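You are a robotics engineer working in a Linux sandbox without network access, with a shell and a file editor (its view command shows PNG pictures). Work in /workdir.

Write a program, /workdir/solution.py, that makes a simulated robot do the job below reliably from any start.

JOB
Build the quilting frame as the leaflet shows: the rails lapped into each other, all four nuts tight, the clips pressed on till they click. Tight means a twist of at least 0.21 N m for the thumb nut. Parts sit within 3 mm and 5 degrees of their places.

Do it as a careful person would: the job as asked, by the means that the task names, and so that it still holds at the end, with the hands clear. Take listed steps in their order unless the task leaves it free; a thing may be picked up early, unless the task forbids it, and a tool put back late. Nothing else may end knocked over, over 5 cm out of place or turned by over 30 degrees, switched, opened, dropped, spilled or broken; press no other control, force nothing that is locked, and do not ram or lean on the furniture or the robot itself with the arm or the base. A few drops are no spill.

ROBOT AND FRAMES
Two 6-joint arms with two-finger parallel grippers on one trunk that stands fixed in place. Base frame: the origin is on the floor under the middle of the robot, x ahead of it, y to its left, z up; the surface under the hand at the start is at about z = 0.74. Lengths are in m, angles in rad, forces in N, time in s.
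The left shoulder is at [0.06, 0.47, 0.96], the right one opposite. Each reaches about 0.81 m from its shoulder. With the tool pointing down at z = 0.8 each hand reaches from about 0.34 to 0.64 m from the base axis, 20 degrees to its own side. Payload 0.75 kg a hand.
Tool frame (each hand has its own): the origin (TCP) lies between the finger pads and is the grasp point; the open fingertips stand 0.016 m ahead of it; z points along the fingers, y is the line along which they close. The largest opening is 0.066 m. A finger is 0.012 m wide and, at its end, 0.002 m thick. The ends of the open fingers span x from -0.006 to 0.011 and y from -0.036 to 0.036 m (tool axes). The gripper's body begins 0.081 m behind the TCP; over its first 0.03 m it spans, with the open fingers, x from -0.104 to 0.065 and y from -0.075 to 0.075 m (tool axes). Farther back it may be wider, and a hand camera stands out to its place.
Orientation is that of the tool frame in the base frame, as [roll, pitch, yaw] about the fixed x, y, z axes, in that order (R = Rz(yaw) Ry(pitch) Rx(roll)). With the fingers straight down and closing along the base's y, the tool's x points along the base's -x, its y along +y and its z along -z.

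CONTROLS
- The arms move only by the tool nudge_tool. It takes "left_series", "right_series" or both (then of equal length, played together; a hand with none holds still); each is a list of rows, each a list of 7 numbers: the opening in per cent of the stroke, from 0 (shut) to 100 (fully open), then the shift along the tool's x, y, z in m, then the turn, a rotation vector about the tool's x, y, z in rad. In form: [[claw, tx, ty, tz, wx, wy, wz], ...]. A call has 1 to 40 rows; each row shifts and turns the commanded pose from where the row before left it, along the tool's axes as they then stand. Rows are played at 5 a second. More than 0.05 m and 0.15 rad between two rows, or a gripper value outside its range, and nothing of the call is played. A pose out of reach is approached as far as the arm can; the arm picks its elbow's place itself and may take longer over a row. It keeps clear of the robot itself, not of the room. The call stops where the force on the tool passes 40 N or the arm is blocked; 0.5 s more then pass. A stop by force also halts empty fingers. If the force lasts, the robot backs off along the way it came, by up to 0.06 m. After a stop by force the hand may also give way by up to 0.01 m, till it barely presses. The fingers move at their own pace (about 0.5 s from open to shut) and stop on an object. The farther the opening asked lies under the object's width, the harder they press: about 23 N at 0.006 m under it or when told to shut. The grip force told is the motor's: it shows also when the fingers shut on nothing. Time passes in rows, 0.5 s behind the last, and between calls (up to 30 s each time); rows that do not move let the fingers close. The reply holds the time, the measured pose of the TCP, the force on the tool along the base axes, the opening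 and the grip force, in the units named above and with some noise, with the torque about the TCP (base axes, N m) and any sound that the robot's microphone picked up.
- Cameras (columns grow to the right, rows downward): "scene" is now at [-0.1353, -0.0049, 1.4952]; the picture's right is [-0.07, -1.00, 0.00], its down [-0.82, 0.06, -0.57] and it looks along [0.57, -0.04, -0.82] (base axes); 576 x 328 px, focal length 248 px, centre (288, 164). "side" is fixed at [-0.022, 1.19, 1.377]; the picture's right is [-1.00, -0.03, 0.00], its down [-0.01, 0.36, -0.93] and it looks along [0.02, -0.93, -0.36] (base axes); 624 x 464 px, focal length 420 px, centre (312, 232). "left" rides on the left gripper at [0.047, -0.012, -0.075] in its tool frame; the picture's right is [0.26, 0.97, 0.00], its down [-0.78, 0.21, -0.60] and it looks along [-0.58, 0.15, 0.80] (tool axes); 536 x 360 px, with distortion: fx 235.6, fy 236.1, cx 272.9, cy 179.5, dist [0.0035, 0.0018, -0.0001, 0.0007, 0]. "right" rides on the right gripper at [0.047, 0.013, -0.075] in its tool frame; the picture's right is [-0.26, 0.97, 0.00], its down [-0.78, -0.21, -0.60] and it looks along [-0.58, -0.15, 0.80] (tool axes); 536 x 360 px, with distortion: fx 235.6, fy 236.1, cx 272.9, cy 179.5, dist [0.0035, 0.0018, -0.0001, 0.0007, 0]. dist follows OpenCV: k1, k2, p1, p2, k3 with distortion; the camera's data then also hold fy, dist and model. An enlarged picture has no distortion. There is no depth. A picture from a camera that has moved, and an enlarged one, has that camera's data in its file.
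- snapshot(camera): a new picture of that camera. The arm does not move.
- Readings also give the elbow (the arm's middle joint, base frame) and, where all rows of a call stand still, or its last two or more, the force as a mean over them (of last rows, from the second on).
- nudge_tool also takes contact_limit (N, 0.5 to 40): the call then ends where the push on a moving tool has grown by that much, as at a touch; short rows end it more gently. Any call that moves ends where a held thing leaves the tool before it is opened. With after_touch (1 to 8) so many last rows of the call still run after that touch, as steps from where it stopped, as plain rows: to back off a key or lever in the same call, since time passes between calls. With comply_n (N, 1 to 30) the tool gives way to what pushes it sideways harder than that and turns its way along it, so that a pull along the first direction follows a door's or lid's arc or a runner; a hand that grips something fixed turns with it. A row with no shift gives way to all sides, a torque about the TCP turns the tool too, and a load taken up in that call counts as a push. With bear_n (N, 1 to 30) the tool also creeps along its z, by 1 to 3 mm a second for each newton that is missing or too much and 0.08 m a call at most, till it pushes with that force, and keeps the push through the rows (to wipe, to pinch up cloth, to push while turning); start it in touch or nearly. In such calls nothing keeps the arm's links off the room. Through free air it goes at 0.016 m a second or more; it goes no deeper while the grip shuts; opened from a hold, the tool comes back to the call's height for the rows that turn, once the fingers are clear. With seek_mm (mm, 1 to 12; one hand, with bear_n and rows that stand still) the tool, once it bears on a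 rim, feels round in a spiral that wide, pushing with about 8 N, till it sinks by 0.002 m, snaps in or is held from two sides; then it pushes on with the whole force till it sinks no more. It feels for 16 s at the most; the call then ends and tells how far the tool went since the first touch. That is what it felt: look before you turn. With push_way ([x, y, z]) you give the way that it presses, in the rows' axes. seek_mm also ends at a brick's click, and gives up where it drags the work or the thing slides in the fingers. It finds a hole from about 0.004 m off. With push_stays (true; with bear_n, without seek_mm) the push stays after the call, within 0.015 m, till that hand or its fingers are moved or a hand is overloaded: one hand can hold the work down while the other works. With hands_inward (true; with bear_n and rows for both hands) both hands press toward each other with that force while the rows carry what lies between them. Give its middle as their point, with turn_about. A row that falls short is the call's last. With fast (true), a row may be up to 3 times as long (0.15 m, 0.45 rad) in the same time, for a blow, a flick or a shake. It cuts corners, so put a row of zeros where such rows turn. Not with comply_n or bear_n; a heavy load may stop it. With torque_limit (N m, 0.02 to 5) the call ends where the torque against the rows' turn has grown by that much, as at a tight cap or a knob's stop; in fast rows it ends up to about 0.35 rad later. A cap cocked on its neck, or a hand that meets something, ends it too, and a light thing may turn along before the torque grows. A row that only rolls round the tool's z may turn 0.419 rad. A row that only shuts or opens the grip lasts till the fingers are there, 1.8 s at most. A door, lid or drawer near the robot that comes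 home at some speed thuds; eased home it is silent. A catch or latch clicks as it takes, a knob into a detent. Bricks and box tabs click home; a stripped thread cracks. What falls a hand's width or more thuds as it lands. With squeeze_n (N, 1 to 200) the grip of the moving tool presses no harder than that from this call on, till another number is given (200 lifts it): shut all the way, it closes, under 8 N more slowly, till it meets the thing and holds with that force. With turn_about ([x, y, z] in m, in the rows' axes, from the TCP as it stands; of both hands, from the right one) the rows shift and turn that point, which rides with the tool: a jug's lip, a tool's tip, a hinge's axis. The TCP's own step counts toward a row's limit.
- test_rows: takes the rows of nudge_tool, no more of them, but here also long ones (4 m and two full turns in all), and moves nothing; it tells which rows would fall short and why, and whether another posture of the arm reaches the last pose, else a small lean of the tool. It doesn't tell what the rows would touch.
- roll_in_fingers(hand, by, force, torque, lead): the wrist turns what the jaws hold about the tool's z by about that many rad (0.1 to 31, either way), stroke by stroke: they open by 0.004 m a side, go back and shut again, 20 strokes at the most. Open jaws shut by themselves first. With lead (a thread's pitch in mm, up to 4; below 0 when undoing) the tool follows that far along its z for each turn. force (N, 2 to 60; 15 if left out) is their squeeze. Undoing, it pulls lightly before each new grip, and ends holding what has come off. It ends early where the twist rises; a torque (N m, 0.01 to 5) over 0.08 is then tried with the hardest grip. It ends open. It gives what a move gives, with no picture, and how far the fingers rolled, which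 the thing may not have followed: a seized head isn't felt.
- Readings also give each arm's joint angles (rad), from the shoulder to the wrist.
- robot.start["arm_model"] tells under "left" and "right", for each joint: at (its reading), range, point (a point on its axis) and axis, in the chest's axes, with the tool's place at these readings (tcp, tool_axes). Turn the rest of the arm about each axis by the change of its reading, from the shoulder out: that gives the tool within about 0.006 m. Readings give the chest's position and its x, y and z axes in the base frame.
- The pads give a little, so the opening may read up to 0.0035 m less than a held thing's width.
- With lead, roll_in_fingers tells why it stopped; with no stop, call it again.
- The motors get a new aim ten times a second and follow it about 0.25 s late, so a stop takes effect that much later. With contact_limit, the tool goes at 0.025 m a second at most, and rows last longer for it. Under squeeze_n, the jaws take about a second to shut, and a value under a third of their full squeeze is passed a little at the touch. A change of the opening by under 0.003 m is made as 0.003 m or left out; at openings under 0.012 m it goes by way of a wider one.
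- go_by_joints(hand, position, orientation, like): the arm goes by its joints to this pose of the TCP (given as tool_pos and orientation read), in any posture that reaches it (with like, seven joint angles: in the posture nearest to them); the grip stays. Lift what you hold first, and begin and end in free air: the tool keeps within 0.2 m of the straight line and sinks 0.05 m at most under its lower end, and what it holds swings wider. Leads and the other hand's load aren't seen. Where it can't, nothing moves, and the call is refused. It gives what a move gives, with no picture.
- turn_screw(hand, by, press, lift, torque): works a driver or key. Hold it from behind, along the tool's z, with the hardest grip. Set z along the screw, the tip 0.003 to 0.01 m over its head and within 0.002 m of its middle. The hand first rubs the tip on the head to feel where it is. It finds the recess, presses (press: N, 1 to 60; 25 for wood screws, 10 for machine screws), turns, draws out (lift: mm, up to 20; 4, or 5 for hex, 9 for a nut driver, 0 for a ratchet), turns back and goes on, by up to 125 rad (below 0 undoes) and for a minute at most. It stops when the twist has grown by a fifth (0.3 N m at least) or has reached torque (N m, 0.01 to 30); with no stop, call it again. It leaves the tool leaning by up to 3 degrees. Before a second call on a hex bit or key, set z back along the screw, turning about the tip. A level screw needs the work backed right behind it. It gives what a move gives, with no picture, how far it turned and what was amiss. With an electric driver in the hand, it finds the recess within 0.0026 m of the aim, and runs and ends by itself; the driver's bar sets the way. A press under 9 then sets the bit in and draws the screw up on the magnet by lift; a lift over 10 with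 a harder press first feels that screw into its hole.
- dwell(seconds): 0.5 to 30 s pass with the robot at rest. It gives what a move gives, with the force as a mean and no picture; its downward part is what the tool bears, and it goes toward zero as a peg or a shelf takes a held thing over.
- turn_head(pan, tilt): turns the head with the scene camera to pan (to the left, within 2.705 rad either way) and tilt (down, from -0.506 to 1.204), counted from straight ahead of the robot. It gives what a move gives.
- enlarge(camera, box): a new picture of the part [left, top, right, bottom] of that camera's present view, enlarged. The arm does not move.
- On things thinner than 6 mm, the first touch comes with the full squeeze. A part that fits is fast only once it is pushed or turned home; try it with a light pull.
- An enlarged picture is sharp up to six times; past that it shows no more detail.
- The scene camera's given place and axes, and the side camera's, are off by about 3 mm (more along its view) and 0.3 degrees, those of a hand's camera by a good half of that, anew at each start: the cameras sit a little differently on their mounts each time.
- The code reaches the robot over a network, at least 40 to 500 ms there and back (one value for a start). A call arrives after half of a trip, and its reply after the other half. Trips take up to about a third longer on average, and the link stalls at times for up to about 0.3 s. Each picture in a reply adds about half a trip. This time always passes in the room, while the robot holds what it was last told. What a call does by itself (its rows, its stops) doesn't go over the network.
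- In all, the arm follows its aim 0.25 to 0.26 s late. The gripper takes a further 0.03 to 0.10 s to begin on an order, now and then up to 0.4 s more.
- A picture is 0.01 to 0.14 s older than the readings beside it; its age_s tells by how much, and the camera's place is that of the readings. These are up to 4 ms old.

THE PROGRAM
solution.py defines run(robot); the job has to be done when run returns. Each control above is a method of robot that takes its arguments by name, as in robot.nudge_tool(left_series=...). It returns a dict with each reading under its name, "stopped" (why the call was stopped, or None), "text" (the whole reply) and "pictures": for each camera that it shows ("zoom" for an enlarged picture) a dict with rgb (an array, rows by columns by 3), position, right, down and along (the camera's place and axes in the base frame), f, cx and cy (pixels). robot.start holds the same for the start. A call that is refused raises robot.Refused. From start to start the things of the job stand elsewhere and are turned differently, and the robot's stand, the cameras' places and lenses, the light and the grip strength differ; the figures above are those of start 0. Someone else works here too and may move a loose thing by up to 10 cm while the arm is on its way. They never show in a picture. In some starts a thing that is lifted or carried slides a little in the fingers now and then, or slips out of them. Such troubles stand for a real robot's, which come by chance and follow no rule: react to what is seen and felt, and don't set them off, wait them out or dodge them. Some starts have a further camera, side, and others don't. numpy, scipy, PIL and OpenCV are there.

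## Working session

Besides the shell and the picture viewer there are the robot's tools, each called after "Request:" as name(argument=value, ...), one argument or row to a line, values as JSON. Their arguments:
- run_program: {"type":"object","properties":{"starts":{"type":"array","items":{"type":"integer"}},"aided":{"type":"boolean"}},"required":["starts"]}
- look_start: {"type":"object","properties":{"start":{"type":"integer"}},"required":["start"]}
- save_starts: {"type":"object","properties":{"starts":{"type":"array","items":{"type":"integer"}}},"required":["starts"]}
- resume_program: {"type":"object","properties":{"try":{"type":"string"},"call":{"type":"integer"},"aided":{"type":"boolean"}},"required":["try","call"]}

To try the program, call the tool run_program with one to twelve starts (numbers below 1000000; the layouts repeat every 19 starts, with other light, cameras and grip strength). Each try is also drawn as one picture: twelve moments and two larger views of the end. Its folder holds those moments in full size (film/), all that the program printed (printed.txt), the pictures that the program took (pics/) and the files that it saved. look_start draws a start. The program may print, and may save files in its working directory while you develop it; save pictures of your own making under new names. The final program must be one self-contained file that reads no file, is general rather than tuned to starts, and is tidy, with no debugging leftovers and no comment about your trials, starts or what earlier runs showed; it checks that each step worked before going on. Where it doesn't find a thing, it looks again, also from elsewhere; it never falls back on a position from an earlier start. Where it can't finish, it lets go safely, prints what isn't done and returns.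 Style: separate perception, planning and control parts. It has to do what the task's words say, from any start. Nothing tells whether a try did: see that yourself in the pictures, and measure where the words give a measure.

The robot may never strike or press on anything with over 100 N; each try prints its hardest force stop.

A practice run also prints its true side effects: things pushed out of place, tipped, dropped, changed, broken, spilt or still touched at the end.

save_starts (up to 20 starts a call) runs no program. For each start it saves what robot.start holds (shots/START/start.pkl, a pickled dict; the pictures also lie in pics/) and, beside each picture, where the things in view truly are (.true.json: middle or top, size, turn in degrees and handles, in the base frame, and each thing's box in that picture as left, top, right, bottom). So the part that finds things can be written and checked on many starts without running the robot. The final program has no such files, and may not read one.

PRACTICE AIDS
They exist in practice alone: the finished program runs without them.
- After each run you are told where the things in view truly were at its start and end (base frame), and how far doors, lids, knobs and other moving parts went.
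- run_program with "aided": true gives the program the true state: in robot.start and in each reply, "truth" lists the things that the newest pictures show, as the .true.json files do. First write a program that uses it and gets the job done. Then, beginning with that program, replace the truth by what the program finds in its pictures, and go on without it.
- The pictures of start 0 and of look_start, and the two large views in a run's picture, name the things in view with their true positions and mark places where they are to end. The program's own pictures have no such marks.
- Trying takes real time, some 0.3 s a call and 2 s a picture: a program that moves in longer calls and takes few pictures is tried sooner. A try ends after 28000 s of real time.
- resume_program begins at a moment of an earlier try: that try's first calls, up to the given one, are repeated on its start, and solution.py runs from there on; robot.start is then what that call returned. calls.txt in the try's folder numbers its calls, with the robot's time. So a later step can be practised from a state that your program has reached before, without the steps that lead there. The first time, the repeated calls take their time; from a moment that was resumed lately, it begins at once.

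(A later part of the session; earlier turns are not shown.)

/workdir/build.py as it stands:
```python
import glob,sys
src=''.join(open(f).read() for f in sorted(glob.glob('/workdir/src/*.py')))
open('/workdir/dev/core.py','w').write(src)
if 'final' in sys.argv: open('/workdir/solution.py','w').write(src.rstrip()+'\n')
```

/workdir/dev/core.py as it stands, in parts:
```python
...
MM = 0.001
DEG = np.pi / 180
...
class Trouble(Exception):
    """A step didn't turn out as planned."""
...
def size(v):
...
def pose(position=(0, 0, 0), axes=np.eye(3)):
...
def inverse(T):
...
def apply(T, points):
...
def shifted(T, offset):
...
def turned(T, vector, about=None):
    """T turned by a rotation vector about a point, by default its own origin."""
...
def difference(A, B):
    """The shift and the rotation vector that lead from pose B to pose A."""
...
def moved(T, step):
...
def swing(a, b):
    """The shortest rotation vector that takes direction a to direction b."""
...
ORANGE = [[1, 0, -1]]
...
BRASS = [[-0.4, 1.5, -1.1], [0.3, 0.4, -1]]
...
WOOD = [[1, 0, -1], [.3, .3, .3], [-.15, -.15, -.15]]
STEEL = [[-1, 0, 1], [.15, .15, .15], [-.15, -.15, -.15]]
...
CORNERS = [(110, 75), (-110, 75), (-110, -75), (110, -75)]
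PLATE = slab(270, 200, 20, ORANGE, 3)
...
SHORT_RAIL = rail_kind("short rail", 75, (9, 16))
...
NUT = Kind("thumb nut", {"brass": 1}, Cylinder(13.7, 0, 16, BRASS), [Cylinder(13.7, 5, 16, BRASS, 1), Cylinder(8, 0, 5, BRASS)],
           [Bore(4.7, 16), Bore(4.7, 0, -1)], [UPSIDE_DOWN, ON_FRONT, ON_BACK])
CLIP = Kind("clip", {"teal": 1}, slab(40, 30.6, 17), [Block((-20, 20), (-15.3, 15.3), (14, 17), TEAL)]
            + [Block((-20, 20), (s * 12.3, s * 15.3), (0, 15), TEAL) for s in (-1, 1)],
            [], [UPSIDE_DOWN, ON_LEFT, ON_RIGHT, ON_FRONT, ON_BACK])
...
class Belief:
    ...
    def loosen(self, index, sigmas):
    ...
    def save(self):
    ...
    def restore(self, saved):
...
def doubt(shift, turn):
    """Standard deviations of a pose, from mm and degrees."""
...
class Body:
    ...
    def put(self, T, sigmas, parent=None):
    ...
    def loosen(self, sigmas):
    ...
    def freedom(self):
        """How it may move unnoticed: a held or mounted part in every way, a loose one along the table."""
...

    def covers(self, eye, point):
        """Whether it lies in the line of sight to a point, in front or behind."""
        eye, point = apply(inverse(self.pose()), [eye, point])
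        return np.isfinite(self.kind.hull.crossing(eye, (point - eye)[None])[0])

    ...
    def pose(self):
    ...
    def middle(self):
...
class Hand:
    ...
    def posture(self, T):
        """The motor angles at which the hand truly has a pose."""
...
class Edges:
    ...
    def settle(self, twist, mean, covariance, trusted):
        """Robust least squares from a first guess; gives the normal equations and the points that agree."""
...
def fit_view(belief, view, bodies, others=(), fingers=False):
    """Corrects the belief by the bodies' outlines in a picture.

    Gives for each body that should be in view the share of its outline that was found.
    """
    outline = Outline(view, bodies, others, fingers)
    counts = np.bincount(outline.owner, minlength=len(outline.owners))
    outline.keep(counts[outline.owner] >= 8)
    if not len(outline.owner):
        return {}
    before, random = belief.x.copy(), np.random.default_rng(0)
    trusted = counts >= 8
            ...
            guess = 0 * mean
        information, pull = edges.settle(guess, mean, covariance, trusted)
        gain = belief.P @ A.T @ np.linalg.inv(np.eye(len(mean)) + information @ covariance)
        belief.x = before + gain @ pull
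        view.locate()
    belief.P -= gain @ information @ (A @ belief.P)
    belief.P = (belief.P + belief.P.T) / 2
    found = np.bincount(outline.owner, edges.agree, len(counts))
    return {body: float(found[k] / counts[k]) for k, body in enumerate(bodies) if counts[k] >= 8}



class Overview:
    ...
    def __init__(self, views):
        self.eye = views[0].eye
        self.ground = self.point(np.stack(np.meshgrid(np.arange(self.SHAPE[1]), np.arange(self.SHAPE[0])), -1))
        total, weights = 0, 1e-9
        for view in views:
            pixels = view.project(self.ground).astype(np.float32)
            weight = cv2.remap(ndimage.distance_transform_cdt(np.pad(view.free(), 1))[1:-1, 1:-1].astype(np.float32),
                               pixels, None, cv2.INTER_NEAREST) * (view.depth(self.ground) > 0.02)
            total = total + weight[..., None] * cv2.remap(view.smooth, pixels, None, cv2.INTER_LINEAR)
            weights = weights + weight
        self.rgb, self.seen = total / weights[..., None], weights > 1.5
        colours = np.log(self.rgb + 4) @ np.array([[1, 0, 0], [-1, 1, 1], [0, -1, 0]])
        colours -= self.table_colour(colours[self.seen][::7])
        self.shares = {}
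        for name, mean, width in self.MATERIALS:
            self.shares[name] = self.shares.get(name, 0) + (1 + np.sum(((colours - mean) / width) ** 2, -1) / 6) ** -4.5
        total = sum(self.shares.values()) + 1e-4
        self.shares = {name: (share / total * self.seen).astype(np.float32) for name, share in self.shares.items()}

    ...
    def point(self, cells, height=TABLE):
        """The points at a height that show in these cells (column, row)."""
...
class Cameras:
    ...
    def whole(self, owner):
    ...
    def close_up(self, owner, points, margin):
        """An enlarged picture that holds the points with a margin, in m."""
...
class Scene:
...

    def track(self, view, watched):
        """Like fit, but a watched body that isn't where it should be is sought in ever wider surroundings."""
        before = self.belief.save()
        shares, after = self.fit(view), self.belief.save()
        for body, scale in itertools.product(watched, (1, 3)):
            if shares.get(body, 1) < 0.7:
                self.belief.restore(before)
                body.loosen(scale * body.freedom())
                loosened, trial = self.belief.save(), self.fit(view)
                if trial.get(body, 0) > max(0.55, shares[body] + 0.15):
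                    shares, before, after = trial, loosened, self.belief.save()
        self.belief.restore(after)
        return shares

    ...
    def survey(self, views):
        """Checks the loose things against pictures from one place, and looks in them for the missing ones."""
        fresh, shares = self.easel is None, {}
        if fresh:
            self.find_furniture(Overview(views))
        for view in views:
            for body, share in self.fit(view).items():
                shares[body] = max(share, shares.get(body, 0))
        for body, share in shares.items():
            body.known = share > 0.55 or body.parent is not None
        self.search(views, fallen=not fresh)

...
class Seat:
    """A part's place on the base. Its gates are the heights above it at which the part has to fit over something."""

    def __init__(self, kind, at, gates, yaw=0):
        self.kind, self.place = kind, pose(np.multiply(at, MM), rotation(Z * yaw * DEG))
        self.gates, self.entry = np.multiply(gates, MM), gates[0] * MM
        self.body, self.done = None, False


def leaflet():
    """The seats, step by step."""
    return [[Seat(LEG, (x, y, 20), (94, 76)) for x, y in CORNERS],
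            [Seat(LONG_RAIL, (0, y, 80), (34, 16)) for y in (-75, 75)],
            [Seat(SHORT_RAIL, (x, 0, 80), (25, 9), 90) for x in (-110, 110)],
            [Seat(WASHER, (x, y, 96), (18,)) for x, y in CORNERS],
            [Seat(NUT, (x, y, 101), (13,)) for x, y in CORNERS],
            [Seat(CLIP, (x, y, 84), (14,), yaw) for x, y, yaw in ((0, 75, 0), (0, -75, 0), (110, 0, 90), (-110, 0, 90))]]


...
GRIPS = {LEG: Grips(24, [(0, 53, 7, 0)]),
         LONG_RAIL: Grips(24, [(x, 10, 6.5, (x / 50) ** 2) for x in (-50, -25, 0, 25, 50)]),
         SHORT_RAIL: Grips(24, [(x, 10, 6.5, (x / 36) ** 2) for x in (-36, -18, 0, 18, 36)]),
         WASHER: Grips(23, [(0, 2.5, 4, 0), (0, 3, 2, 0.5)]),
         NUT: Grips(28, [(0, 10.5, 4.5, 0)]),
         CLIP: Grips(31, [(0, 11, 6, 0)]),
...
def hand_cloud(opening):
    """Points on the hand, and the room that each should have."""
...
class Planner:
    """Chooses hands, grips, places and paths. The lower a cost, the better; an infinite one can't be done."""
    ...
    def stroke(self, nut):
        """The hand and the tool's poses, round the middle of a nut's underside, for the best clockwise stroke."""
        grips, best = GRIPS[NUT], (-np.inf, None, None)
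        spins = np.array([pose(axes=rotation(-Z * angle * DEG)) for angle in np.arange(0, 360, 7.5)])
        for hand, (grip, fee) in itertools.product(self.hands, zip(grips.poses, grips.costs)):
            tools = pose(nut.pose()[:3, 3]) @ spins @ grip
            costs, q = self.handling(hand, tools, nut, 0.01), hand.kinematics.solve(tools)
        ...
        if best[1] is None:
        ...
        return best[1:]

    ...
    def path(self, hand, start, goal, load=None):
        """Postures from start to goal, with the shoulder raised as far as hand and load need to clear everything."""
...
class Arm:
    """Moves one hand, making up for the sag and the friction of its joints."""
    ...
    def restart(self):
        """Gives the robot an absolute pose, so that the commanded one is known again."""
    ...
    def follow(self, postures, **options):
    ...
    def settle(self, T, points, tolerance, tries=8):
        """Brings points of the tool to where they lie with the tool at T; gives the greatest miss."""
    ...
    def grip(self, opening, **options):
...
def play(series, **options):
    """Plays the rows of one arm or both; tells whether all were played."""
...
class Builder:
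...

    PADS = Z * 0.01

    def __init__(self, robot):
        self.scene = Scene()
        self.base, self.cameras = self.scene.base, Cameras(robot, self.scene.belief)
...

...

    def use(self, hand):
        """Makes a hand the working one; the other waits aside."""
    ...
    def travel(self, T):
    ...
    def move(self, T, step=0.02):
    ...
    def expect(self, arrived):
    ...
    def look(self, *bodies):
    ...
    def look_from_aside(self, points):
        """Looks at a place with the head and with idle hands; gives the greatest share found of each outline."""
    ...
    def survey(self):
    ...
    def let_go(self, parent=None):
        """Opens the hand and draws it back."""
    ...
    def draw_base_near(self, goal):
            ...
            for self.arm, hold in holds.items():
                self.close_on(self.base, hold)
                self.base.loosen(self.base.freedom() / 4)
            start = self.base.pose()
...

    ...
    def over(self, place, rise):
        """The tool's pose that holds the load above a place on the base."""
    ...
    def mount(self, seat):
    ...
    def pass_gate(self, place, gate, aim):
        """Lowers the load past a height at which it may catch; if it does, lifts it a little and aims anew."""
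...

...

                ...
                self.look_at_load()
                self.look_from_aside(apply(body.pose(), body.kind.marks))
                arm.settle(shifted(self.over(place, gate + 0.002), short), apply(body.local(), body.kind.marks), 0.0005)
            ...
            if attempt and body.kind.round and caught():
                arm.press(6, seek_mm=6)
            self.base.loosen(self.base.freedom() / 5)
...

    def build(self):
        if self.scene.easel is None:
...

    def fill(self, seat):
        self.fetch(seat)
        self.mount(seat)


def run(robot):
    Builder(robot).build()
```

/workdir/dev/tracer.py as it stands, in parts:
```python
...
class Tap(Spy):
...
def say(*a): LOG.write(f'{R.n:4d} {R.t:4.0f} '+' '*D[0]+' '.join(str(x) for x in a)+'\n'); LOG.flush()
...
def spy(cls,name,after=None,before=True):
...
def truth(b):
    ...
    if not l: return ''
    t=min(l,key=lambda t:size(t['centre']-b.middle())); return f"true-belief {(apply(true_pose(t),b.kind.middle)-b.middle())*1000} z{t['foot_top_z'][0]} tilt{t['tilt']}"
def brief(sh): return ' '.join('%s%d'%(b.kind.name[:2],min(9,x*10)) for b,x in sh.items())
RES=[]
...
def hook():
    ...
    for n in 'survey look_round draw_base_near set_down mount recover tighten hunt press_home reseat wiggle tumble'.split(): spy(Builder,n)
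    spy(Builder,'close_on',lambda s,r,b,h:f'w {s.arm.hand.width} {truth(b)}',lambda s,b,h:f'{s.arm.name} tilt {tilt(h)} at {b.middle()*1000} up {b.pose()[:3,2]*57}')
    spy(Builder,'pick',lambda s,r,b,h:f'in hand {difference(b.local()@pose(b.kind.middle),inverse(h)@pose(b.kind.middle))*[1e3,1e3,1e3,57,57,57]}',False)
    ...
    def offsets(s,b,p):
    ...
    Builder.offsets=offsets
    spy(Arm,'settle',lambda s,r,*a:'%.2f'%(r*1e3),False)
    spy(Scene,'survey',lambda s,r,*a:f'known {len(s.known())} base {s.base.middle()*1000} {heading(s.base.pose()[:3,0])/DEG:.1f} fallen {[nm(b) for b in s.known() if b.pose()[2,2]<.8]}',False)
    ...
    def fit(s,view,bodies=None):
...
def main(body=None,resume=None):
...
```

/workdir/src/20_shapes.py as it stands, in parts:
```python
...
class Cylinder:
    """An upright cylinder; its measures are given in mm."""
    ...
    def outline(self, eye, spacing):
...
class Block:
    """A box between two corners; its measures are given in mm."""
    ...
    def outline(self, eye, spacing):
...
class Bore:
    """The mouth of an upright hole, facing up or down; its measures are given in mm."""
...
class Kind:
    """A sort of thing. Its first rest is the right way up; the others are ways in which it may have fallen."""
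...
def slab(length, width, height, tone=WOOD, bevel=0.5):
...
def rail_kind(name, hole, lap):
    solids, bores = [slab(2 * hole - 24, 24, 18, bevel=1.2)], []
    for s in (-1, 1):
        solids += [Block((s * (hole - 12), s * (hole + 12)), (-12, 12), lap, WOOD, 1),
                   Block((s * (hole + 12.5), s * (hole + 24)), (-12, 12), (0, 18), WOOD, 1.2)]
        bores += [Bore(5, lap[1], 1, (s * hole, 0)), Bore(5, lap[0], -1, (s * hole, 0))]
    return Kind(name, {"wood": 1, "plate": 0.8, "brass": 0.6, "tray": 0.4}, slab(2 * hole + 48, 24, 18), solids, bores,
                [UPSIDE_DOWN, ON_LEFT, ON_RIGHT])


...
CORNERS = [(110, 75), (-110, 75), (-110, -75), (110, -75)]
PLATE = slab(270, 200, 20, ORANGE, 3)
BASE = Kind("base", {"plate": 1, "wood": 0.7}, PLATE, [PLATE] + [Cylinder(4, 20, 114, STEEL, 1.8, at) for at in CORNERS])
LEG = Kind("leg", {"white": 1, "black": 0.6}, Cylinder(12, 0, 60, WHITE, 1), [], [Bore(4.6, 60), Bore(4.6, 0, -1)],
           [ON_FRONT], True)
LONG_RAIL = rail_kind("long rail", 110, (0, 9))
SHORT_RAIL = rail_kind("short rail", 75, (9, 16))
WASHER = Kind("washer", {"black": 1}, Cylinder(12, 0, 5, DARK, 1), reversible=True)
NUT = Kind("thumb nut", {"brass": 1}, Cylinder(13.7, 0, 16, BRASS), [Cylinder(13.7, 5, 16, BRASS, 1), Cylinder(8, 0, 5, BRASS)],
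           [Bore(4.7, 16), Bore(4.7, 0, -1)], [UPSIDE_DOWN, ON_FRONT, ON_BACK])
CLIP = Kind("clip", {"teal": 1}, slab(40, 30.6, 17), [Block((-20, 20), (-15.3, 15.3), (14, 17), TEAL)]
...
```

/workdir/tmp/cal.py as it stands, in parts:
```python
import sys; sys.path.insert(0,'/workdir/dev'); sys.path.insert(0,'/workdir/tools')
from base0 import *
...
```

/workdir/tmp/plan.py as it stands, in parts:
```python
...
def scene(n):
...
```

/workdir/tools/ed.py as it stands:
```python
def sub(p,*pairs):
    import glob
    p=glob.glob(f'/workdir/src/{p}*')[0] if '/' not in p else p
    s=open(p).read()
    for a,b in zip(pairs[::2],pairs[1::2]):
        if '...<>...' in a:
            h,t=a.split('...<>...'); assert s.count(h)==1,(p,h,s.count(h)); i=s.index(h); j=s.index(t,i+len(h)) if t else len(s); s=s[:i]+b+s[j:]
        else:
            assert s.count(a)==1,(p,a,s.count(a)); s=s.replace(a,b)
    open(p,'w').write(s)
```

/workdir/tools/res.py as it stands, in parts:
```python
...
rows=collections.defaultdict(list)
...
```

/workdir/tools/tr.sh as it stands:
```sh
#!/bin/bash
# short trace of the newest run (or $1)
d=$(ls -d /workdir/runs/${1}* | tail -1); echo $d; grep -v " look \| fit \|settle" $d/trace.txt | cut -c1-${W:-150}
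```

View /workdir/tmp/a.png

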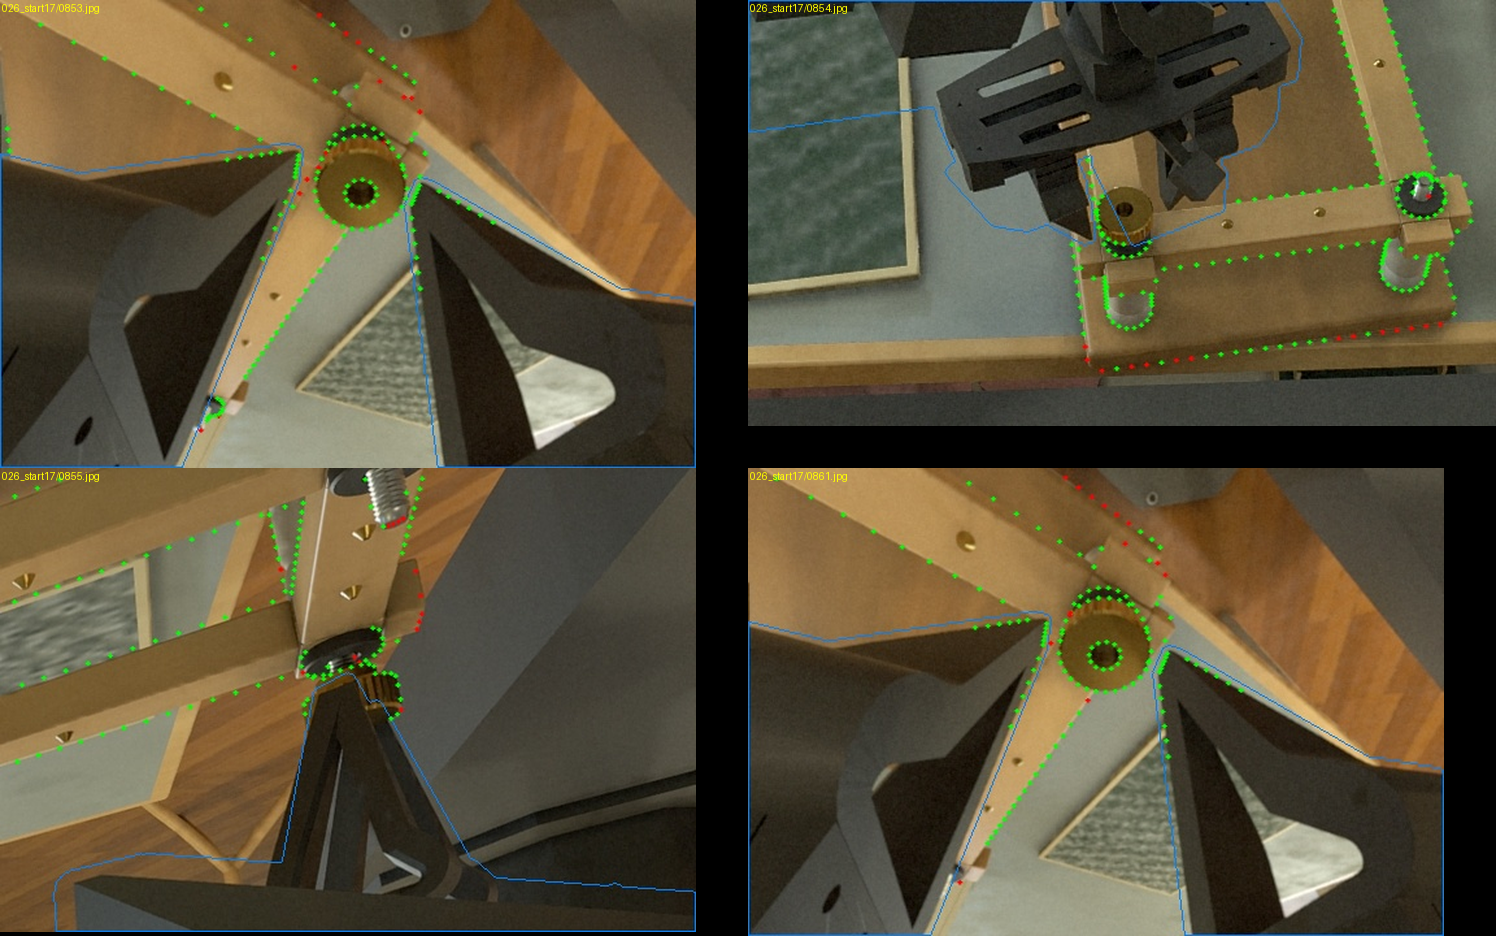

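```bash
cd /workdir
cat > tmp/e.py <<'E'
import sys; sys.path.insert(0,'/workdir/tools')
from ed import sub
sub('20_','slab(2 * hole - 24, 24, 18, bevel=1.2)','slab(2 * hole - 25, 24, 16, bevel=1)','s * (hole - 12), s * (hole + 12))','s * (hole - 12.5), s * (hole + 12.5))',
'(-12, 12), (0, 18), WOOD, 1.2)','(-12, 12), (0, 16), WOOD, 1)','slab(2 * hole + 48, 24, 18)','slab(2 * hole + 48, 24, 16)',
'110, (0, 9))','110, (0, 8))','75, (9, 16))','75, (8, 16))',
'''PLATE = slab(270, 200, 20, ORANGE, 3)
BASE = Kind("base", {"plate": 1, "wood": 0.7}, PLATE, [PLATE] + [Cylinder(4, 20, 114, STEEL, 1.8, at) for at in CORNERS])''',
'''BASE = Kind("base", {"plate": 1, "wood": 0.7}, slab(270, 200, 20, ORANGE, 3),
            [Block((-135, 135), (-100, 100), (1.5, 20), ORANGE, 3.5)] + [Cylinder(4, 20, 114, STEEL, 1.6, at) for at in CORNERS])''',
'[Cylinder(13.7, 5, 16, BRASS, 1), Cylinder(8, 0, 5, BRASS)]','[Cylinder(13.6, 5, 16, BRASS, 1.2), Cylinder(8, 0, 5, BRASS)]','[Bore(4.7, 16), Bore(4.7, 0, -1)]','[Bore(4.3, 16), Bore(4.3, 0, -1)]')
sub('35_','''    return {body: float(found[k] / counts[k]) for k, body in enumerate(bodies) if counts[k] >= 8}''',
'''    groups = {body: [k for k, part in enumerate(bodies) if body in (part, part.parent) and counts[k] >= 8] for body in bodies}
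    return {body: float(found[group].sum() / counts[group].sum()) for body, group in groups.items() if group}''',
'the share of its outline that was found.','the share of its outline, with all that it bears, that was found.')
sub('42_','''    def track(self, view, watched):''','''    def fit_all(self, views):
        """Fits to one picture after the other; gives the greatest share found of each outline."""
        shares = {}
        for view in views:
            for body, share in self.fit(view).items():
                shares[body] = max(share, shares.get(body, 0))
        return shares

    def find_on_base(self, body, place, rises, views):
        """Finds at about which of some heights over a place on the base a body sits; tells whether it does."""
        before, trials = self.belief.save(), []
        for rise in rises:
            self.belief.restore(before)
            body.put(self.base.pose() @ shifted(place, Z * rise), doubt([1, 1, 1.5], 0) + body.swings(place, 1), self.base)
            shares = [fit[body] for fit in map(self.fit, views) if body in fit]
            trials.append((np.mean(shares or [0]), body.anchor, self.belief.save()))
            if trials[-1][0] > 0.75:
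                break
        share, body.anchor, after = max(trials, key=first)
        self.belief.restore(after)
        return share > 0.4

    def track(self, view, watched):''','''        fresh, shares = self.easel is None, {}''','''        fresh = self.easel is None''',
'''        for view in views:
            for body, share in self.fit(view).items():
                shares[body] = max(share, shares.get(body, 0))
        for body, share in shares.items():
            body.known''','''        for body, share in self.fit_all(views).items():
            body.known''')
sub('30_','''    def covers(self, eye, point):''','''    def swings(self, T, reach):
        """The doubt of turns about the axes that move its ends by so many mm, when it lies as at T."""
        extent = np.abs(T[:3, :3]) @ self.kind.extent
        return np.append(np.zeros(3), 2 * reach * MM / np.sqrt(extent @ extent - extent ** 2))

    def covers(self, eye, point):''')
sub('50_','(25, 9), 90)','(26, 8), 90)','(x, y, 84), (14,)','(x, y, 82), (14,)','(x, 10, 6.5, (x / 50) ** 2)','(x, 9.5, 6.5, (x / 50) ** 2)','(x, 10, 6.5, (x / 36) ** 2)','(x, 9.5, 6.5, (x / 36) ** 2)',
'''round the middle of a nut's underside, for''','''in a nut's axes, for''','tools = pose(nut.pose()[:3, 3]) @ spins @ grip','tools = nut.pose() @ spins @ grip',
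'''    """A part's place on the base. Its gates are the heights above it at which the part has to fit over something."""

    def __init__(self, kind, at, gates, yaw=0):''','''    """A part's place on the base.

    Its gates are the heights above it at which the part has to fit over something; put on loosely, it stays `rise` above it.
    """

    def __init__(self, kind, at, gates, yaw=0, rise=0):''','''        self.gates, self.entry = np.multiply(gates, MM), gates[0] * MM
''','''        self.gates, self.entry, self.rise = np.multiply(gates, MM), gates[0] * MM, rise * MM
''','(13,))','(13,), rise=7.5)','(14,), yaw)','(14,), yaw, 3)')
sub('60_','''    def press(self, force, rows=2, **options):...<>...    def grip(''','''    def seek(self):
        """Feels round for the way down."""
        if play({self: self.rows([self.command] * 2)}, bear_n=6, seek_mm=6, push_way=(-self.hand.pose()[2, :3]).tolist()):
            self.restart()

    def press(self, T, force):
        """Presses down ever harder, keeping the tool over a pose, up to a force or a click; tells whether it clicked."""
        for _ in range(25):
            if self.heard("click") or self.reply[self.name + "_force"][2] > force:
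                break
            step = 0.6 * difference(T, self.hand.pose())
            if step[2] > 0.004 or not play({self: self.rows([moved(self.command, np.array([*step[:2], -0.002, *step[3:]]))])}):
                break
        return self.heard("click")

    def heard(self, sound):
        return any(sound in line for line in self.reply["text"].lower().splitlines() if "sound" in line)

    def twist(self, point):
        """The torque on the tool about the upright through a point."""
        force, torque = (np.array(self.reply[self.name + reading]) for reading in ("_force", "_torque"))
        return (torque + np.cross(self.hand.pose()[:3, 3] - point, force))[2]

''')
sub('70_','''    def look_from_aside(self, points):...<>...    def survey(self):''','''    def side_views(self, points):
        """Close-ups of a place from the head and from idle hands."""
        idle = [hand for hand, arm in self.arms.items() if arm is not self.arm]
        return [self.cameras.close_up(owner, points, 0.06) for owner in [self.cameras.head, *idle]]

''','''    def close_on(self, body, hold):...<>...    def let_go(self''','''    def approach(self, body, hold):
        """Brings the open fingers round a body, looking again at each stage."""
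        arm = self.arm
        self.travel(body.pose() @ hold @ pose(-Z * Planner.APPROACH))
        self.look(body)
        for gap, arm.opening in ((0.055, Arm.STROKE), (0.03, max(GRIPS[body.kind].opening, 0.034))):
            self.move(body.pose() @ hold @ pose(-Z * gap))
            self.look(body)
        T = body.pose() @ hold
        arm.settle(T @ pose(-Z * 0.025), self.PADS, 0.0012, 4)
        self.move(T @ pose(-Z * MM), 0.006)
        if size(apply(arm.hand.pose(), self.PADS) - apply(T, self.PADS)) > 0.006 or arm.settle(T, self.PADS, MM, 3) > 0.003:
            self.planner.failures.append(T)
            raise Trouble(f"the fingers don't get round the {body.kind.name}")

    def close_on(self, body, squeeze=200):
        if abs(self.arm.grip(0, squeeze_n=squeeze) + MM - GRIPS[body.kind].width) > 0.004:
            self.planner.failures.append(self.arm.hand.pose())
            raise Trouble(f"the fingers didn't close on the {body.kind.name}")

    def take(self, body, hold):
        hand = self.arm.hand
        self.approach(body, hold)
        self.close_on(body)
        local = inverse(hand.pose()) @ body.pose()
        local = turned(local, swing((local @ hold)[:3, 1], Y), self.PADS)
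        local = shifted(local, -Y * apply(local @ hold, self.PADS)[1])
        body.put(hand.pose() @ local, doubt([1, 0.5, 1], [1.5, 2, 1]), hand)
        self.held = body

    def pick(self, body, hold):
        self.take(body, hold)
        self.move(shifted(self.arm.hand.pose(), Z * 0.035), 0.007)
        self.look(body)

''','''                self.close_on(self.base, hold)
''','''                self.approach(self.base, hold)
                self.close_on(self.base)
''','''        for gate in seat.gates:...<>...    def pass_gate''','''        hold = inverse(body.local())
        for _ in range(3):
            self.lower(seat, place)
            self.let_go(self.base)
            if self.inspect(body, seat, place) < seat.rise + 0.002:
                seat.body, seat.place = body, place
                return
            self.take(body, hold)
        raise Trouble(f"the {body.kind.name} doesn't go down")

    def inspect(self, body, seat, place):
        """Tells how far the highest corner of a body that was let go stands above its place."""
        self.base.loosen(self.base.freedom() / 3)
        views = [self.cameras.whole(self.arm.hand), *self.side_views(apply(self.base.pose() @ place, body.kind.corners))]
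        if not self.scene.find_on_base(body, place, [seat.rise, *seat.gates], views):
            body.parent, body.known = None, False
            raise Trouble(f"the {body.kind.name} isn't seen at its place")
        rises = apply(body.local(), body.kind.corners)[:, 2] - apply(place, body.kind.corners)[:, 2]
        return rises.mean() if body.kind.round else rises.max()

    def lower(self, seat, place):
        for gate in seat.gates:
            self.pass_gate(place, gate, gate == seat.entry)
        tips = apply(inverse(self.held.local()), hand_cloud(0.024)[0][:4])
        self.move(self.over(place, max(seat.rise, -tips[:, 2].min())), 0.004)
        self.offsets(self.held, place)
        if seat.kind is SHORT_RAIL:
            self.arm.press(self.over(place, 0), 9)
        if seat.kind is CLIP:
            seat.done = self.arm.press(self.over(place, 0), 30)
        self.offsets(self.held, place)

''','self.look_from_aside(apply(body.pose(), body.kind.marks))','self.scene.fit_all(self.side_views(apply(body.pose(), body.kind.marks)))',
'arm.press(6, seek_mm=6)','arm.seek()',
'''    def build(self):''','''    # ---- Tightening

    def tighten(self, seat):
        """Runs a nut down stroke by stroke with a light grip, then twists it tight with a hard one."""
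        nut = seat.body
        nut.put(self.base.pose() @ pose([*seat.place[:2, 3], nut.local()[2, 3]]), doubt([0.3, 0.3, 0.6], 0.1), self.base)
        hand, arc = self.planner.stroke(nut)
        self.use(hand)
        self.approach(nut, arc[0])
        down, twists = False, []
        for count in range(8 + 480 // len(arc)):
            if down:
                twists.append(self.twist(nut, arc))
                if twists[-1] > self.TWIST or min(twists[-2:]) > self.LEAST_TWIST and len(twists) > 1:
                    self.let_go()
                    return
            else:
                self.close_on(nut, 14)
                down = not self.arm.follow([hand.posture(shifted(nut.pose() @ T, -Z * MM)) for T in arc[1:]], torque_limit=0.12)
            reached = np.argmax(np.sum((nut.pose() @ arc)[:, :3, 1] * hand.pose()[:3, 1], axis=1))
            self.arm.grip(GRIPS[NUT].opening)
            self.expect(self.arm.follow([hand.posture(nut.pose() @ T) for T in arc[reached::-1]]))
            nut.anchor[2, 3] -= min(self.PITCH * reached / 48, max(0, nut.local()[2, 3] - seat.place[2, 3]))
            nut.loosen(doubt([0, 0, 0.3 + 0.7 * down], 0))
            self.base.loosen(self.base.freedom() / 4)
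            self.look(self.base)
            if down or count % 4 == 3:
                self.scene.fit_all(self.side_views(nut.middle()))
                down = down and nut.local()[2, 3] < seat.place[2, 3] + 0.002
            self.arm.settle(nut.pose() @ arc[0], self.PADS, MM, 3)
        raise Trouble("the nut doesn't get tight")

    def twist(self, nut, arc):
        """Turns a nut on in small steps till it is tight; gives the greatest twist beyond the arm's own friction."""
        arm, greatest = self.arm, 0
        poses = [turned(nut.pose() @ arc[0], -Z * angle * DEG, nut.middle()) for angle in np.arange(3, min(7.5 * (len(arc) - 1), 70), 3)]
        self.move(poses[0])
        idle = arm.twist(nut.middle())
        self.close_on(nut)
        for T in poses[1:]:
            self.move(T)
            greatest = max(greatest, arm.twist(nut.middle()) - idle)
            if greatest > self.TWIST:
                break
        return greatest

    # ---- The whole job

    def build(self):''','''    PADS = Z * 0.01
''','''    PADS = Z * 0.01
    PITCH = 1.25 * MM
    TWIST, LEAST_TWIST = 0.35, 0.28     # N m: what is aimed at, and what will do where the fingers slip first
''','''        self.mount(seat)


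def run''','''        self.mount(seat)
        if seat.kind is NUT:
            self.tighten(seat)
        elif seat.kind is not CLIP:
            seat.body.put(self.base.pose() @ seat.place, doubt([0.6, 0.6, 0.3], 0) + seat.body.swings(seat.place, 0.4), self.base)
        seat.done = True


def run''')
sub('/workdir/dev/tracer.py',"""spy(Builder,'close_on',lambda s,r,b,h:f'w {s.arm.hand.width} {truth(b)}',""","""spy(Builder,'approach',None,""",
"""    spy(Arm,'settle'""","""    spy(Builder,'inspect',lambda s,r,b,*a:f'{r*1e3:.1f} {truth(b)}',False); spy(Builder,'twist',lambda s,r,b,arc:f'{r:.2f} {TW} arc {len(arc)} z {b.local()[2,3]*1e3-101:.1f} {truth(b)} {TW.clear() or ""}',False)
    TW=[]; tw=Arm.twist; Arm.twist=lambda s,p:(TW.append(round(float(tw(s,p)),2)),tw(s,p))[1]
    spy(Arm,'press',lambda s,r,*a:f'{r} F {s.reply[s.name+"_force"]}',False)
    spy(Arm,'settle'""","""    t=min(l,key=lambda t:size(t['centre']-b.middle())); return""","""    t=min(l,key=lambda t:size(t['centre']-b.middle()))
    return '' if size(t['centre']-b.middle())>.03 else""","""tilt{t['tilt']}\"""","""tilt{t['tilt']} yaw{t['yaw']}\"""",
"""            if b: say('== done',(apply(b.local(),b.kind.middle)-apply(a[0].place,b.kind.middle))*1000,truth(b))
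""","","""if r['stopped'] or any('sound' in l for l in e): say('!',str(r['stopped'])[:70],[l for l in e if 'sound' in l],r[h+'_force'])""",
"""if e: say('!',[l[:75] for l in e],r[h+'_force'])""")
E
python3 tmp/e.py && python3 build.py && cat > solution.py <<'E'
import sys; sys.path.insert(0,'/workdir/dev')
from tracer import *
def body(B,R):
    for s in sum(B.steps,[]):
        if s.body: s.body.put(B.base.pose()@s.place,doubt([0.7,0.7,0.2],0.3),B.base)
    for h in B.arms: B.use(h)
    B.build()
run=main(body,("024_start17",586))
E
```

```text
(no output)
```

Request:
resume_program(
  try="024_start17",
  call=586,
  aided=true,
)

```text
start 17: the program ran to its end; ended at 2168 s after 722 calls; force stops 0; side effects: none; picture: runs/027_start17/film.png
truly, at the start (base frame, m): frame base middle [0.466, -0.075, 0.797], turned -169.0 degrees; long rail middle [0.435, 0.162, 0.757], turned 6.0 degrees; short rail middle [0.424, 0.27, 0.757], turned 6.0 degrees; long rail middle [0.429, 0.216, 0.757], turned 6.0 degrees; short rail middle [0.364, 0.319, 0.757], turned -166.0 degrees; turned leg middle [0.563, -0.269, 0.778], turned -90.0 degrees; washer middle [0.413, -0.269, 0.757], turned -90.0 degrees; turned leg middle [0.543, -0.312, 0.778], turned -69.0 degrees; washer middle [0.413, -0.323, 0.757], turned -90.0 degrees; turned leg middle [0.54, -0.369, 0.778], turned -61.0 degrees; washer middle [0.413, -0.377, 0.757], turned -90.0 degrees; turned leg middle [0.563, -0.431, 0.778], turned -90.0 degrees; washer middle [0.413, -0.431, 0.757], turned -90.0 degrees; thumb nut middle [0.488, -0.269, 0.756], turned -90.0 degrees; quilt clip middle [0.338, -0.269, 0.756], turned 0.0 degrees; thumb nut middle [0.488, -0.323, 0.756],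 turned -90.0 degrees
truly, at the end (base frame, m): frame base middle [0.372, -0.066, 0.797], turned -177.0 degrees; long rail middle [0.367, 0.009, 0.829], turned 3.0 degrees; short rail middle [0.481, -0.06, 0.829], turned -87.0 degrees; long rail middle [0.375, -0.141, 0.829], turned -177.0 degrees; short rail middle [0.262, -0.073, 0.829], turned -87.0 degrees; turned leg middle [0.478, 0.014, 0.79], turned -124.0 degrees; turned leg middle [0.486, -0.136, 0.79], turned -45.0 degrees; turned leg middle [0.257, 0.002, 0.79], turned -5.0 degrees; washer middle [0.265, -0.147, 0.838], turned -58.0 degrees; turned leg middle [0.266, -0.148, 0.79], turned -59.0 degrees; washer middle [0.257, 0.002, 0.838], turned -17.0 degrees; quilt clip middle [0.339, -0.268, 0.756], turned 0.0 degrees; thumb nut middle [0.258, 0.003, 0.849], turned -61.0 degrees; quilt clip middle [0.338, -0.322, 0.756], turned 0.0 degrees; thumb nut middle [0.266, -0.147, 0.849], turned -45.0 degrees; quilt clip middle [0.338, -0.376, 0.756], turned 0.0 degrees
Traceback (most recent call last):
  File "/workdir/dev/core.py", line 1605, in approach
    self.look(body)
    ~~~~~~~~~^^^^^^
  File "/workdir/dev/core.py", line 1561, in look
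    self.watch(self.cameras.whole(self.arm.hand), *bodies)
    ~~~~~~~~~~^^^^^^^^^^^^^^^^^^^^^^^^^^^^^^^^^^^^^^^^^^^^
  File "/workdir/dev/core.py", line 1558, in watch
    raise Trouble(f"the {body.kind.name} isn't seen where it should be")
core.Trouble: the clip isn't seen where it should be
```

```bash
cd /workdir; W=200 tools/tr.sh | grep -v "pick:\| mount \| tighten thumb.* $"
```

```text
/workdir/runs/027_start17
 589  860 == fill thumb nut@[110.  75.]
 589  860  approach thumb nut14  right tilt 28 at [ 484.4 -266.1  756.1] up [ 0.7 -0.  57. ]
 607  887  offsets [-1.1  2.9 31.2] F [-4.7, -5.8, -1.5]
 620  898  offsets [ 0.1 -0.3  7.3] F [0.1, 0.1, 3.2]
 621  899  offsets [ 0.1 -0.2  7.2] F [-4.1, -4.4, 2.9]
 626  903  inspect: 7.2 true-belief [ 5.7 -3.7 -0.5] z0.848 tilt0 yaw-123.0
 626  903 == tighten thumb nut@[110.  75.]
 629  914  approach thumb nut14  left tilt 35 at [467.9  25.6 856.5] up [ 0.1 -0.  57. ]
 761 1188  ! ['stopped in row 2 (left hand): the torque grew by the amount asked; the comm'] [-2.0, 4.1, 0.1]
 773 1197  twist: 0.37 [0.05, 0.41] arc 17 z 0.2 true-belief [ 5.9 -2.9 -0.4] z0.841 tilt0 yaw-128.0 
 775 1200 == fill thumb nut@[110. -75.]
 778 1212  approach thumb nut15  right tilt 10 at [ 514.  -439.4  756. ] up [-0.  -0.2 57. ]
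 793 1235  offsets [12.6  6.2 35.8] F [-0.8, -1.1, 0.2]
 802 1242  offsets [-0.1 -0.7  8.9] F [0.6, 0.6, 0.9]
 803 1243  offsets [-0.5 -1.2  7.6] F [0.0, -0.2, 6.3]
 808 1247  inspect: 7.4 
 808 1247 == tighten thumb nut@[110. -75.]
 808 1247  approach thumb nut15  right tilt 0 at [ 484.7 -129.8  856.6] up [ 0.1 -0.  57. ]
 899 1464  ! ['stopped in row 3 (right hand): the torque grew by the amount asked; the com'] [0.3, -0.1, 0.1]
 918 1479  twist: 0.40 [0.01, 0.23, 0.15, 0.04, 0.16, 0.26, 0.24, 0.3, 0.34, 0.41] arc 25 z 0.0  
 920 1482 == fill thumb nut@[-110.   75.]
 920 1482  approach thumb nut16  right tilt 0 at [ 484.7 -320.2  756.2] up [ 0.4 -0.1 57. ]
 935 1505  offsets [12.  14.  33.9] F [-2.1, -5.7, -0.6]
 944 1513  offsets [-0.  -0.5  9.5] F [0.8, 1.7, 0.4]
 945 1514  offsets [-0.6 -0.2  7.4] F [0.6, 1.9, 7.5]
 950 1518  inspect: 7.4 true-belief [ 5.6 -2.1 -1. ] z0.848 tilt0 yaw-42.0
 950 1518 == tighten thumb nut@[-110.   75.]
 953 1530  approach thumb nut16  left tilt 0 at [254.5   4.1 857. ] up [ 0.1 -0.  57. ]
1028 1714  ! ['stopped in row 20 (left hand): the torque grew by the amount asked; the com'] [-1.4, 3.0, 0.3]
1060 1743  twist: 0.03 [0.05, -0.0, 0.05, 0.06, 0.08, 0.05, 0.05, 0.03, 0.07, 0.05, 0.03, 0.04, 0.02, 0.07, 0.06, 0.04, 0.06, 0.05, 0.08, 0.07, 0.06, 0.03, 0.04] arc 25 z 0.9 true-belief [ 5.9 -2.8 -1
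1091 1769  twist: 0.07 [0.02, 0.04, 0.01, 0.02, 0.01, 0.07, 0.05, 0.03, 0.06, 0.06, 0.04, 0.06, 0.05, 0.05, 0.08, 0.04, 0.02, 0.02, 0.08, 0.05, 0.02, 0.04, 0.03] arc 25 z 0.8 true-belief [ 5.8 -1.9 -1
1121 1795  twist: 0.08 [0.01, 0.01, 0.05, 0.06, 0.03, 0.08, 0.04, 0.07, 0.04, 0.03, 0.05, 0.06, 0.06, 0.03, 0.01, 0.05, 0.02, 0.06, 0.01, 0.08, 0.06, 0.06, 0.03] arc 25 z 0.3 true-belief [ 5.8 -1.4 -0
1143 1814  twist: 0.37 [-0.0, 0.03, 0.06, 0.07, 0.08, 0.07, 0.1, 0.04, 0.09, 0.13, 0.21, 0.18, 0.23, 0.27, 0.33, 0.36] arc 25 z 0.2 true-belief [ 5.7 -1.6 -0.7] z0.841 tilt0 yaw-63.0 
1145 1817 == fill thumb nut@[-110.  -75.]
1148 1829  approach thumb nut13  right tilt 0 at [ 484.9 -374.3  756.2] up [ 0.1 -0.2 57. ]
1163 1850  offsets [11.2 13.6 33.8] F [0.0, -0.1, 0.0]
1172 1858  offsets [-0.2  0.2  9.4] F [0.8, 0.2, 1.4]
1173 1859  offsets [-0.5 -0.3  8.2] F [0.3, -0.5, 6.6]
1178 1862  inspect: 7.4 
1178 1862 == tighten thumb nut@[-110.  -75.]
1178 1862  approach thumb nut13  right tilt 0 at [ 260.9 -140.7  857. ] up [ 0.1 -0.  57. ]
1285 2144  ! ['stopped in row 2 (right hand): the torque grew by the amount asked; the com'] [-2.3, -0.2, 1.7]
1302 2157  twist: 0.37 [0.02, 0.35, 0.29, 0.24, 0.18, 0.14, 0.13, 0.24, 0.35, 0.39] arc 25 z 0.2 true-belief [ 4.7 -1.8 -0.7] z0.841 tilt0 yaw-45.0 
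1304 2160 == fill clip@[110.   0.]
1304 2160  approach clip12  right tilt -25 at [ 335.  -429.   756.3] up [ 0.3 -0.1 57. ]
1308 2168   TROUBLE the clip isn't seen where it should be
1308 2168 Traceback (most recent call last):
  File "/workdir/dev/tracer.py", line 109, in run
    body(B,R) if body else B.build()
    ~~~~^^^^^
  File "solution.py", line 7, in body
    B.build()
    ~~~~~~~^^
  File "/workdir/dev/core.py", line 1832, in build
    self.fill(seat)
    ~~~~~~~~~^^^^^^
  File "/workdir/dev/tracer.py", line 93, in cp
    open(f'cp/{R.n}.pkl','wb').write(dumps(s)); say('==',n,*map(nm,a)); r=f(s,*a)
                                                                          ~^^^^^^
  File "/workdir/dev/core.py", line 1836, in fill
    self.fetch(seat)
    ~~~~~~~~~~^^^^^^
  File "/workdir/dev/core.py", line 1692, in fetch
    self.pick(body, hold)
    ~~~~~~~~~^^^^^^^^^^^^
  File "/workdir/dev/tracer.py", line 34, in g
    try: r=f(s,*a,**k)
           ~^^^^^^^^^^
  File "/workdir/dev/core.py", line 1629, in pick
    self.take(body, hold)
    ~~~~~~~~~^^^^^^^^^^^^
  File "/workdir/dev/core.py", line 1620, in take
    self.approach(body, hold)
    ~~~~~~~~~~~~~^^^^^^^^^^^^
  File "/workdir/dev/tracer.py", line 34, in g
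    try: r=f(s,*a,**k)
           ~^^^^^^^^^^
  File "/workdir/dev/core.py", line 1605, in approach
    self.look(body)
    ~~~~~~~~~^^^^^^
  File "/workdir/dev/core.py", line 1561, in look
    self.watch(self.cameras.whole(self.arm.hand), *bodies)
    ~~~~~~~~~~^^^^^^^^^^^^^^^^^^^^^^^^^^^^^^^^^^^^^^^^^^^^
  File "/workdir/dev/core.py", line 1558, in watch
    raise Trouble(f"the {body.kind.name} isn't seen where it should be")
core.Trouble: the clip isn't seen where it should be

1308 2168 END
```

```bash
cd /workdir
d=runs/027_start17; grep " look \| fit " $d/trace.txt | tail -4 | cut -c1-200; rm -f tmp/a.png; python3 tools/mont.py tmp/a.png 2 1.3 $(ls $d/ov/* | tail -2); python3 tools/res.py $d
```

```text
1291 2147  fit scene ba9 lo9 sh9 le9 le9 cl9 cl6 cl7 th9 th9 wa9 
1291 2147  fit left ba9 lo9 lo9 sh9 le9 cl9 cl9 th8 wa9 wa6 
1306 2167   look cl9 cl9 cl8 cl9 | clip12 [-0.  0.  0. -0.  0.  0.] s0.16
1308 2168   look cl9 cl8 cl0 | clip12 [-0. -0.  0.  0.  0.  0.] 
base plate nz-1: -0.39(0.72,349) nz+0: -0.08(0.34,1082) nz+1: -0.07(0.22,66)
base studtop nz+0: -0.10(0.35,62) nz+1: -0.16(0.57,107) nz+2: +0.16(0.73,93)
base thread nz+0: +0.07(0.51,133)
clip end nz-1: -0.91(0.36,109) nz+0: -0.13(0.94,376) nz+1: -0.19(0.93,263)
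clip side nz-1: +0.33(0.57,186) nz+0: +0.16(0.63,62) nz+1: -0.72(0.70,235)
leg band nz+0: +0.12(0.27,308)
leg end nz-1: -0.00(0.43,267) nz+0: +0.22(0.15,80)
leg mid nz+0: +0.05(0.39,528)
long rail body nz-2: -0.11(0.34,635) nz-1: +0.01(0.07,180) nz+0: +0.06(0.17,1742) nz+1: -0.12(0.22,560) nz+2: -0.10(0.25,803)
long rail end nz-1: +0.10(0.13,42) nz+0: -0.07(0.56,314) nz+1: +0.02(0.29,128)
long rail horn nz+0: +0.04(0.30,97) nz+2: -0.04(0.11,50)
long rail lap nz+0: +0.49(0.22,52)
short rail body nz-1: +0.00(0.31,569) nz+0: -0.08(0.20,526) nz+1: -0.10(0.24,939)
short rail end nz+0: -0.02(0.30,228) nz+1: +0.08(0.32,81)
short rail horn nz+0: -0.03(0.28,74) nz+1: -0.00(0.27,49)
thumb nut bore nz-2: -0.23(0.06,57) nz-1: -0.15(0.22,480) nz+0: -0.13(0.20,650) nz+1: -0.09(0.16,578) nz+2: -0.03(0.34,161)
thumb nut boss nz-2: +0.30(0.29,156) nz-1: +0.28(0.29,209)
thumb nut wheel nz-2: -0.01(0.37,105) nz-1: +0.00(0.28,955) nz+0: +0.05(0.40,1851) nz+1: -0.02(0.20,1216) nz+2: +0.04(0.14,261)
washer  nz-2: +0.06(0.17,241) nz-1: -0.09(0.33,554) nz+0: -0.07(0.58,997) nz+1: -0.09(0.35,253) nz+2: +0.09(0.32,132)
```

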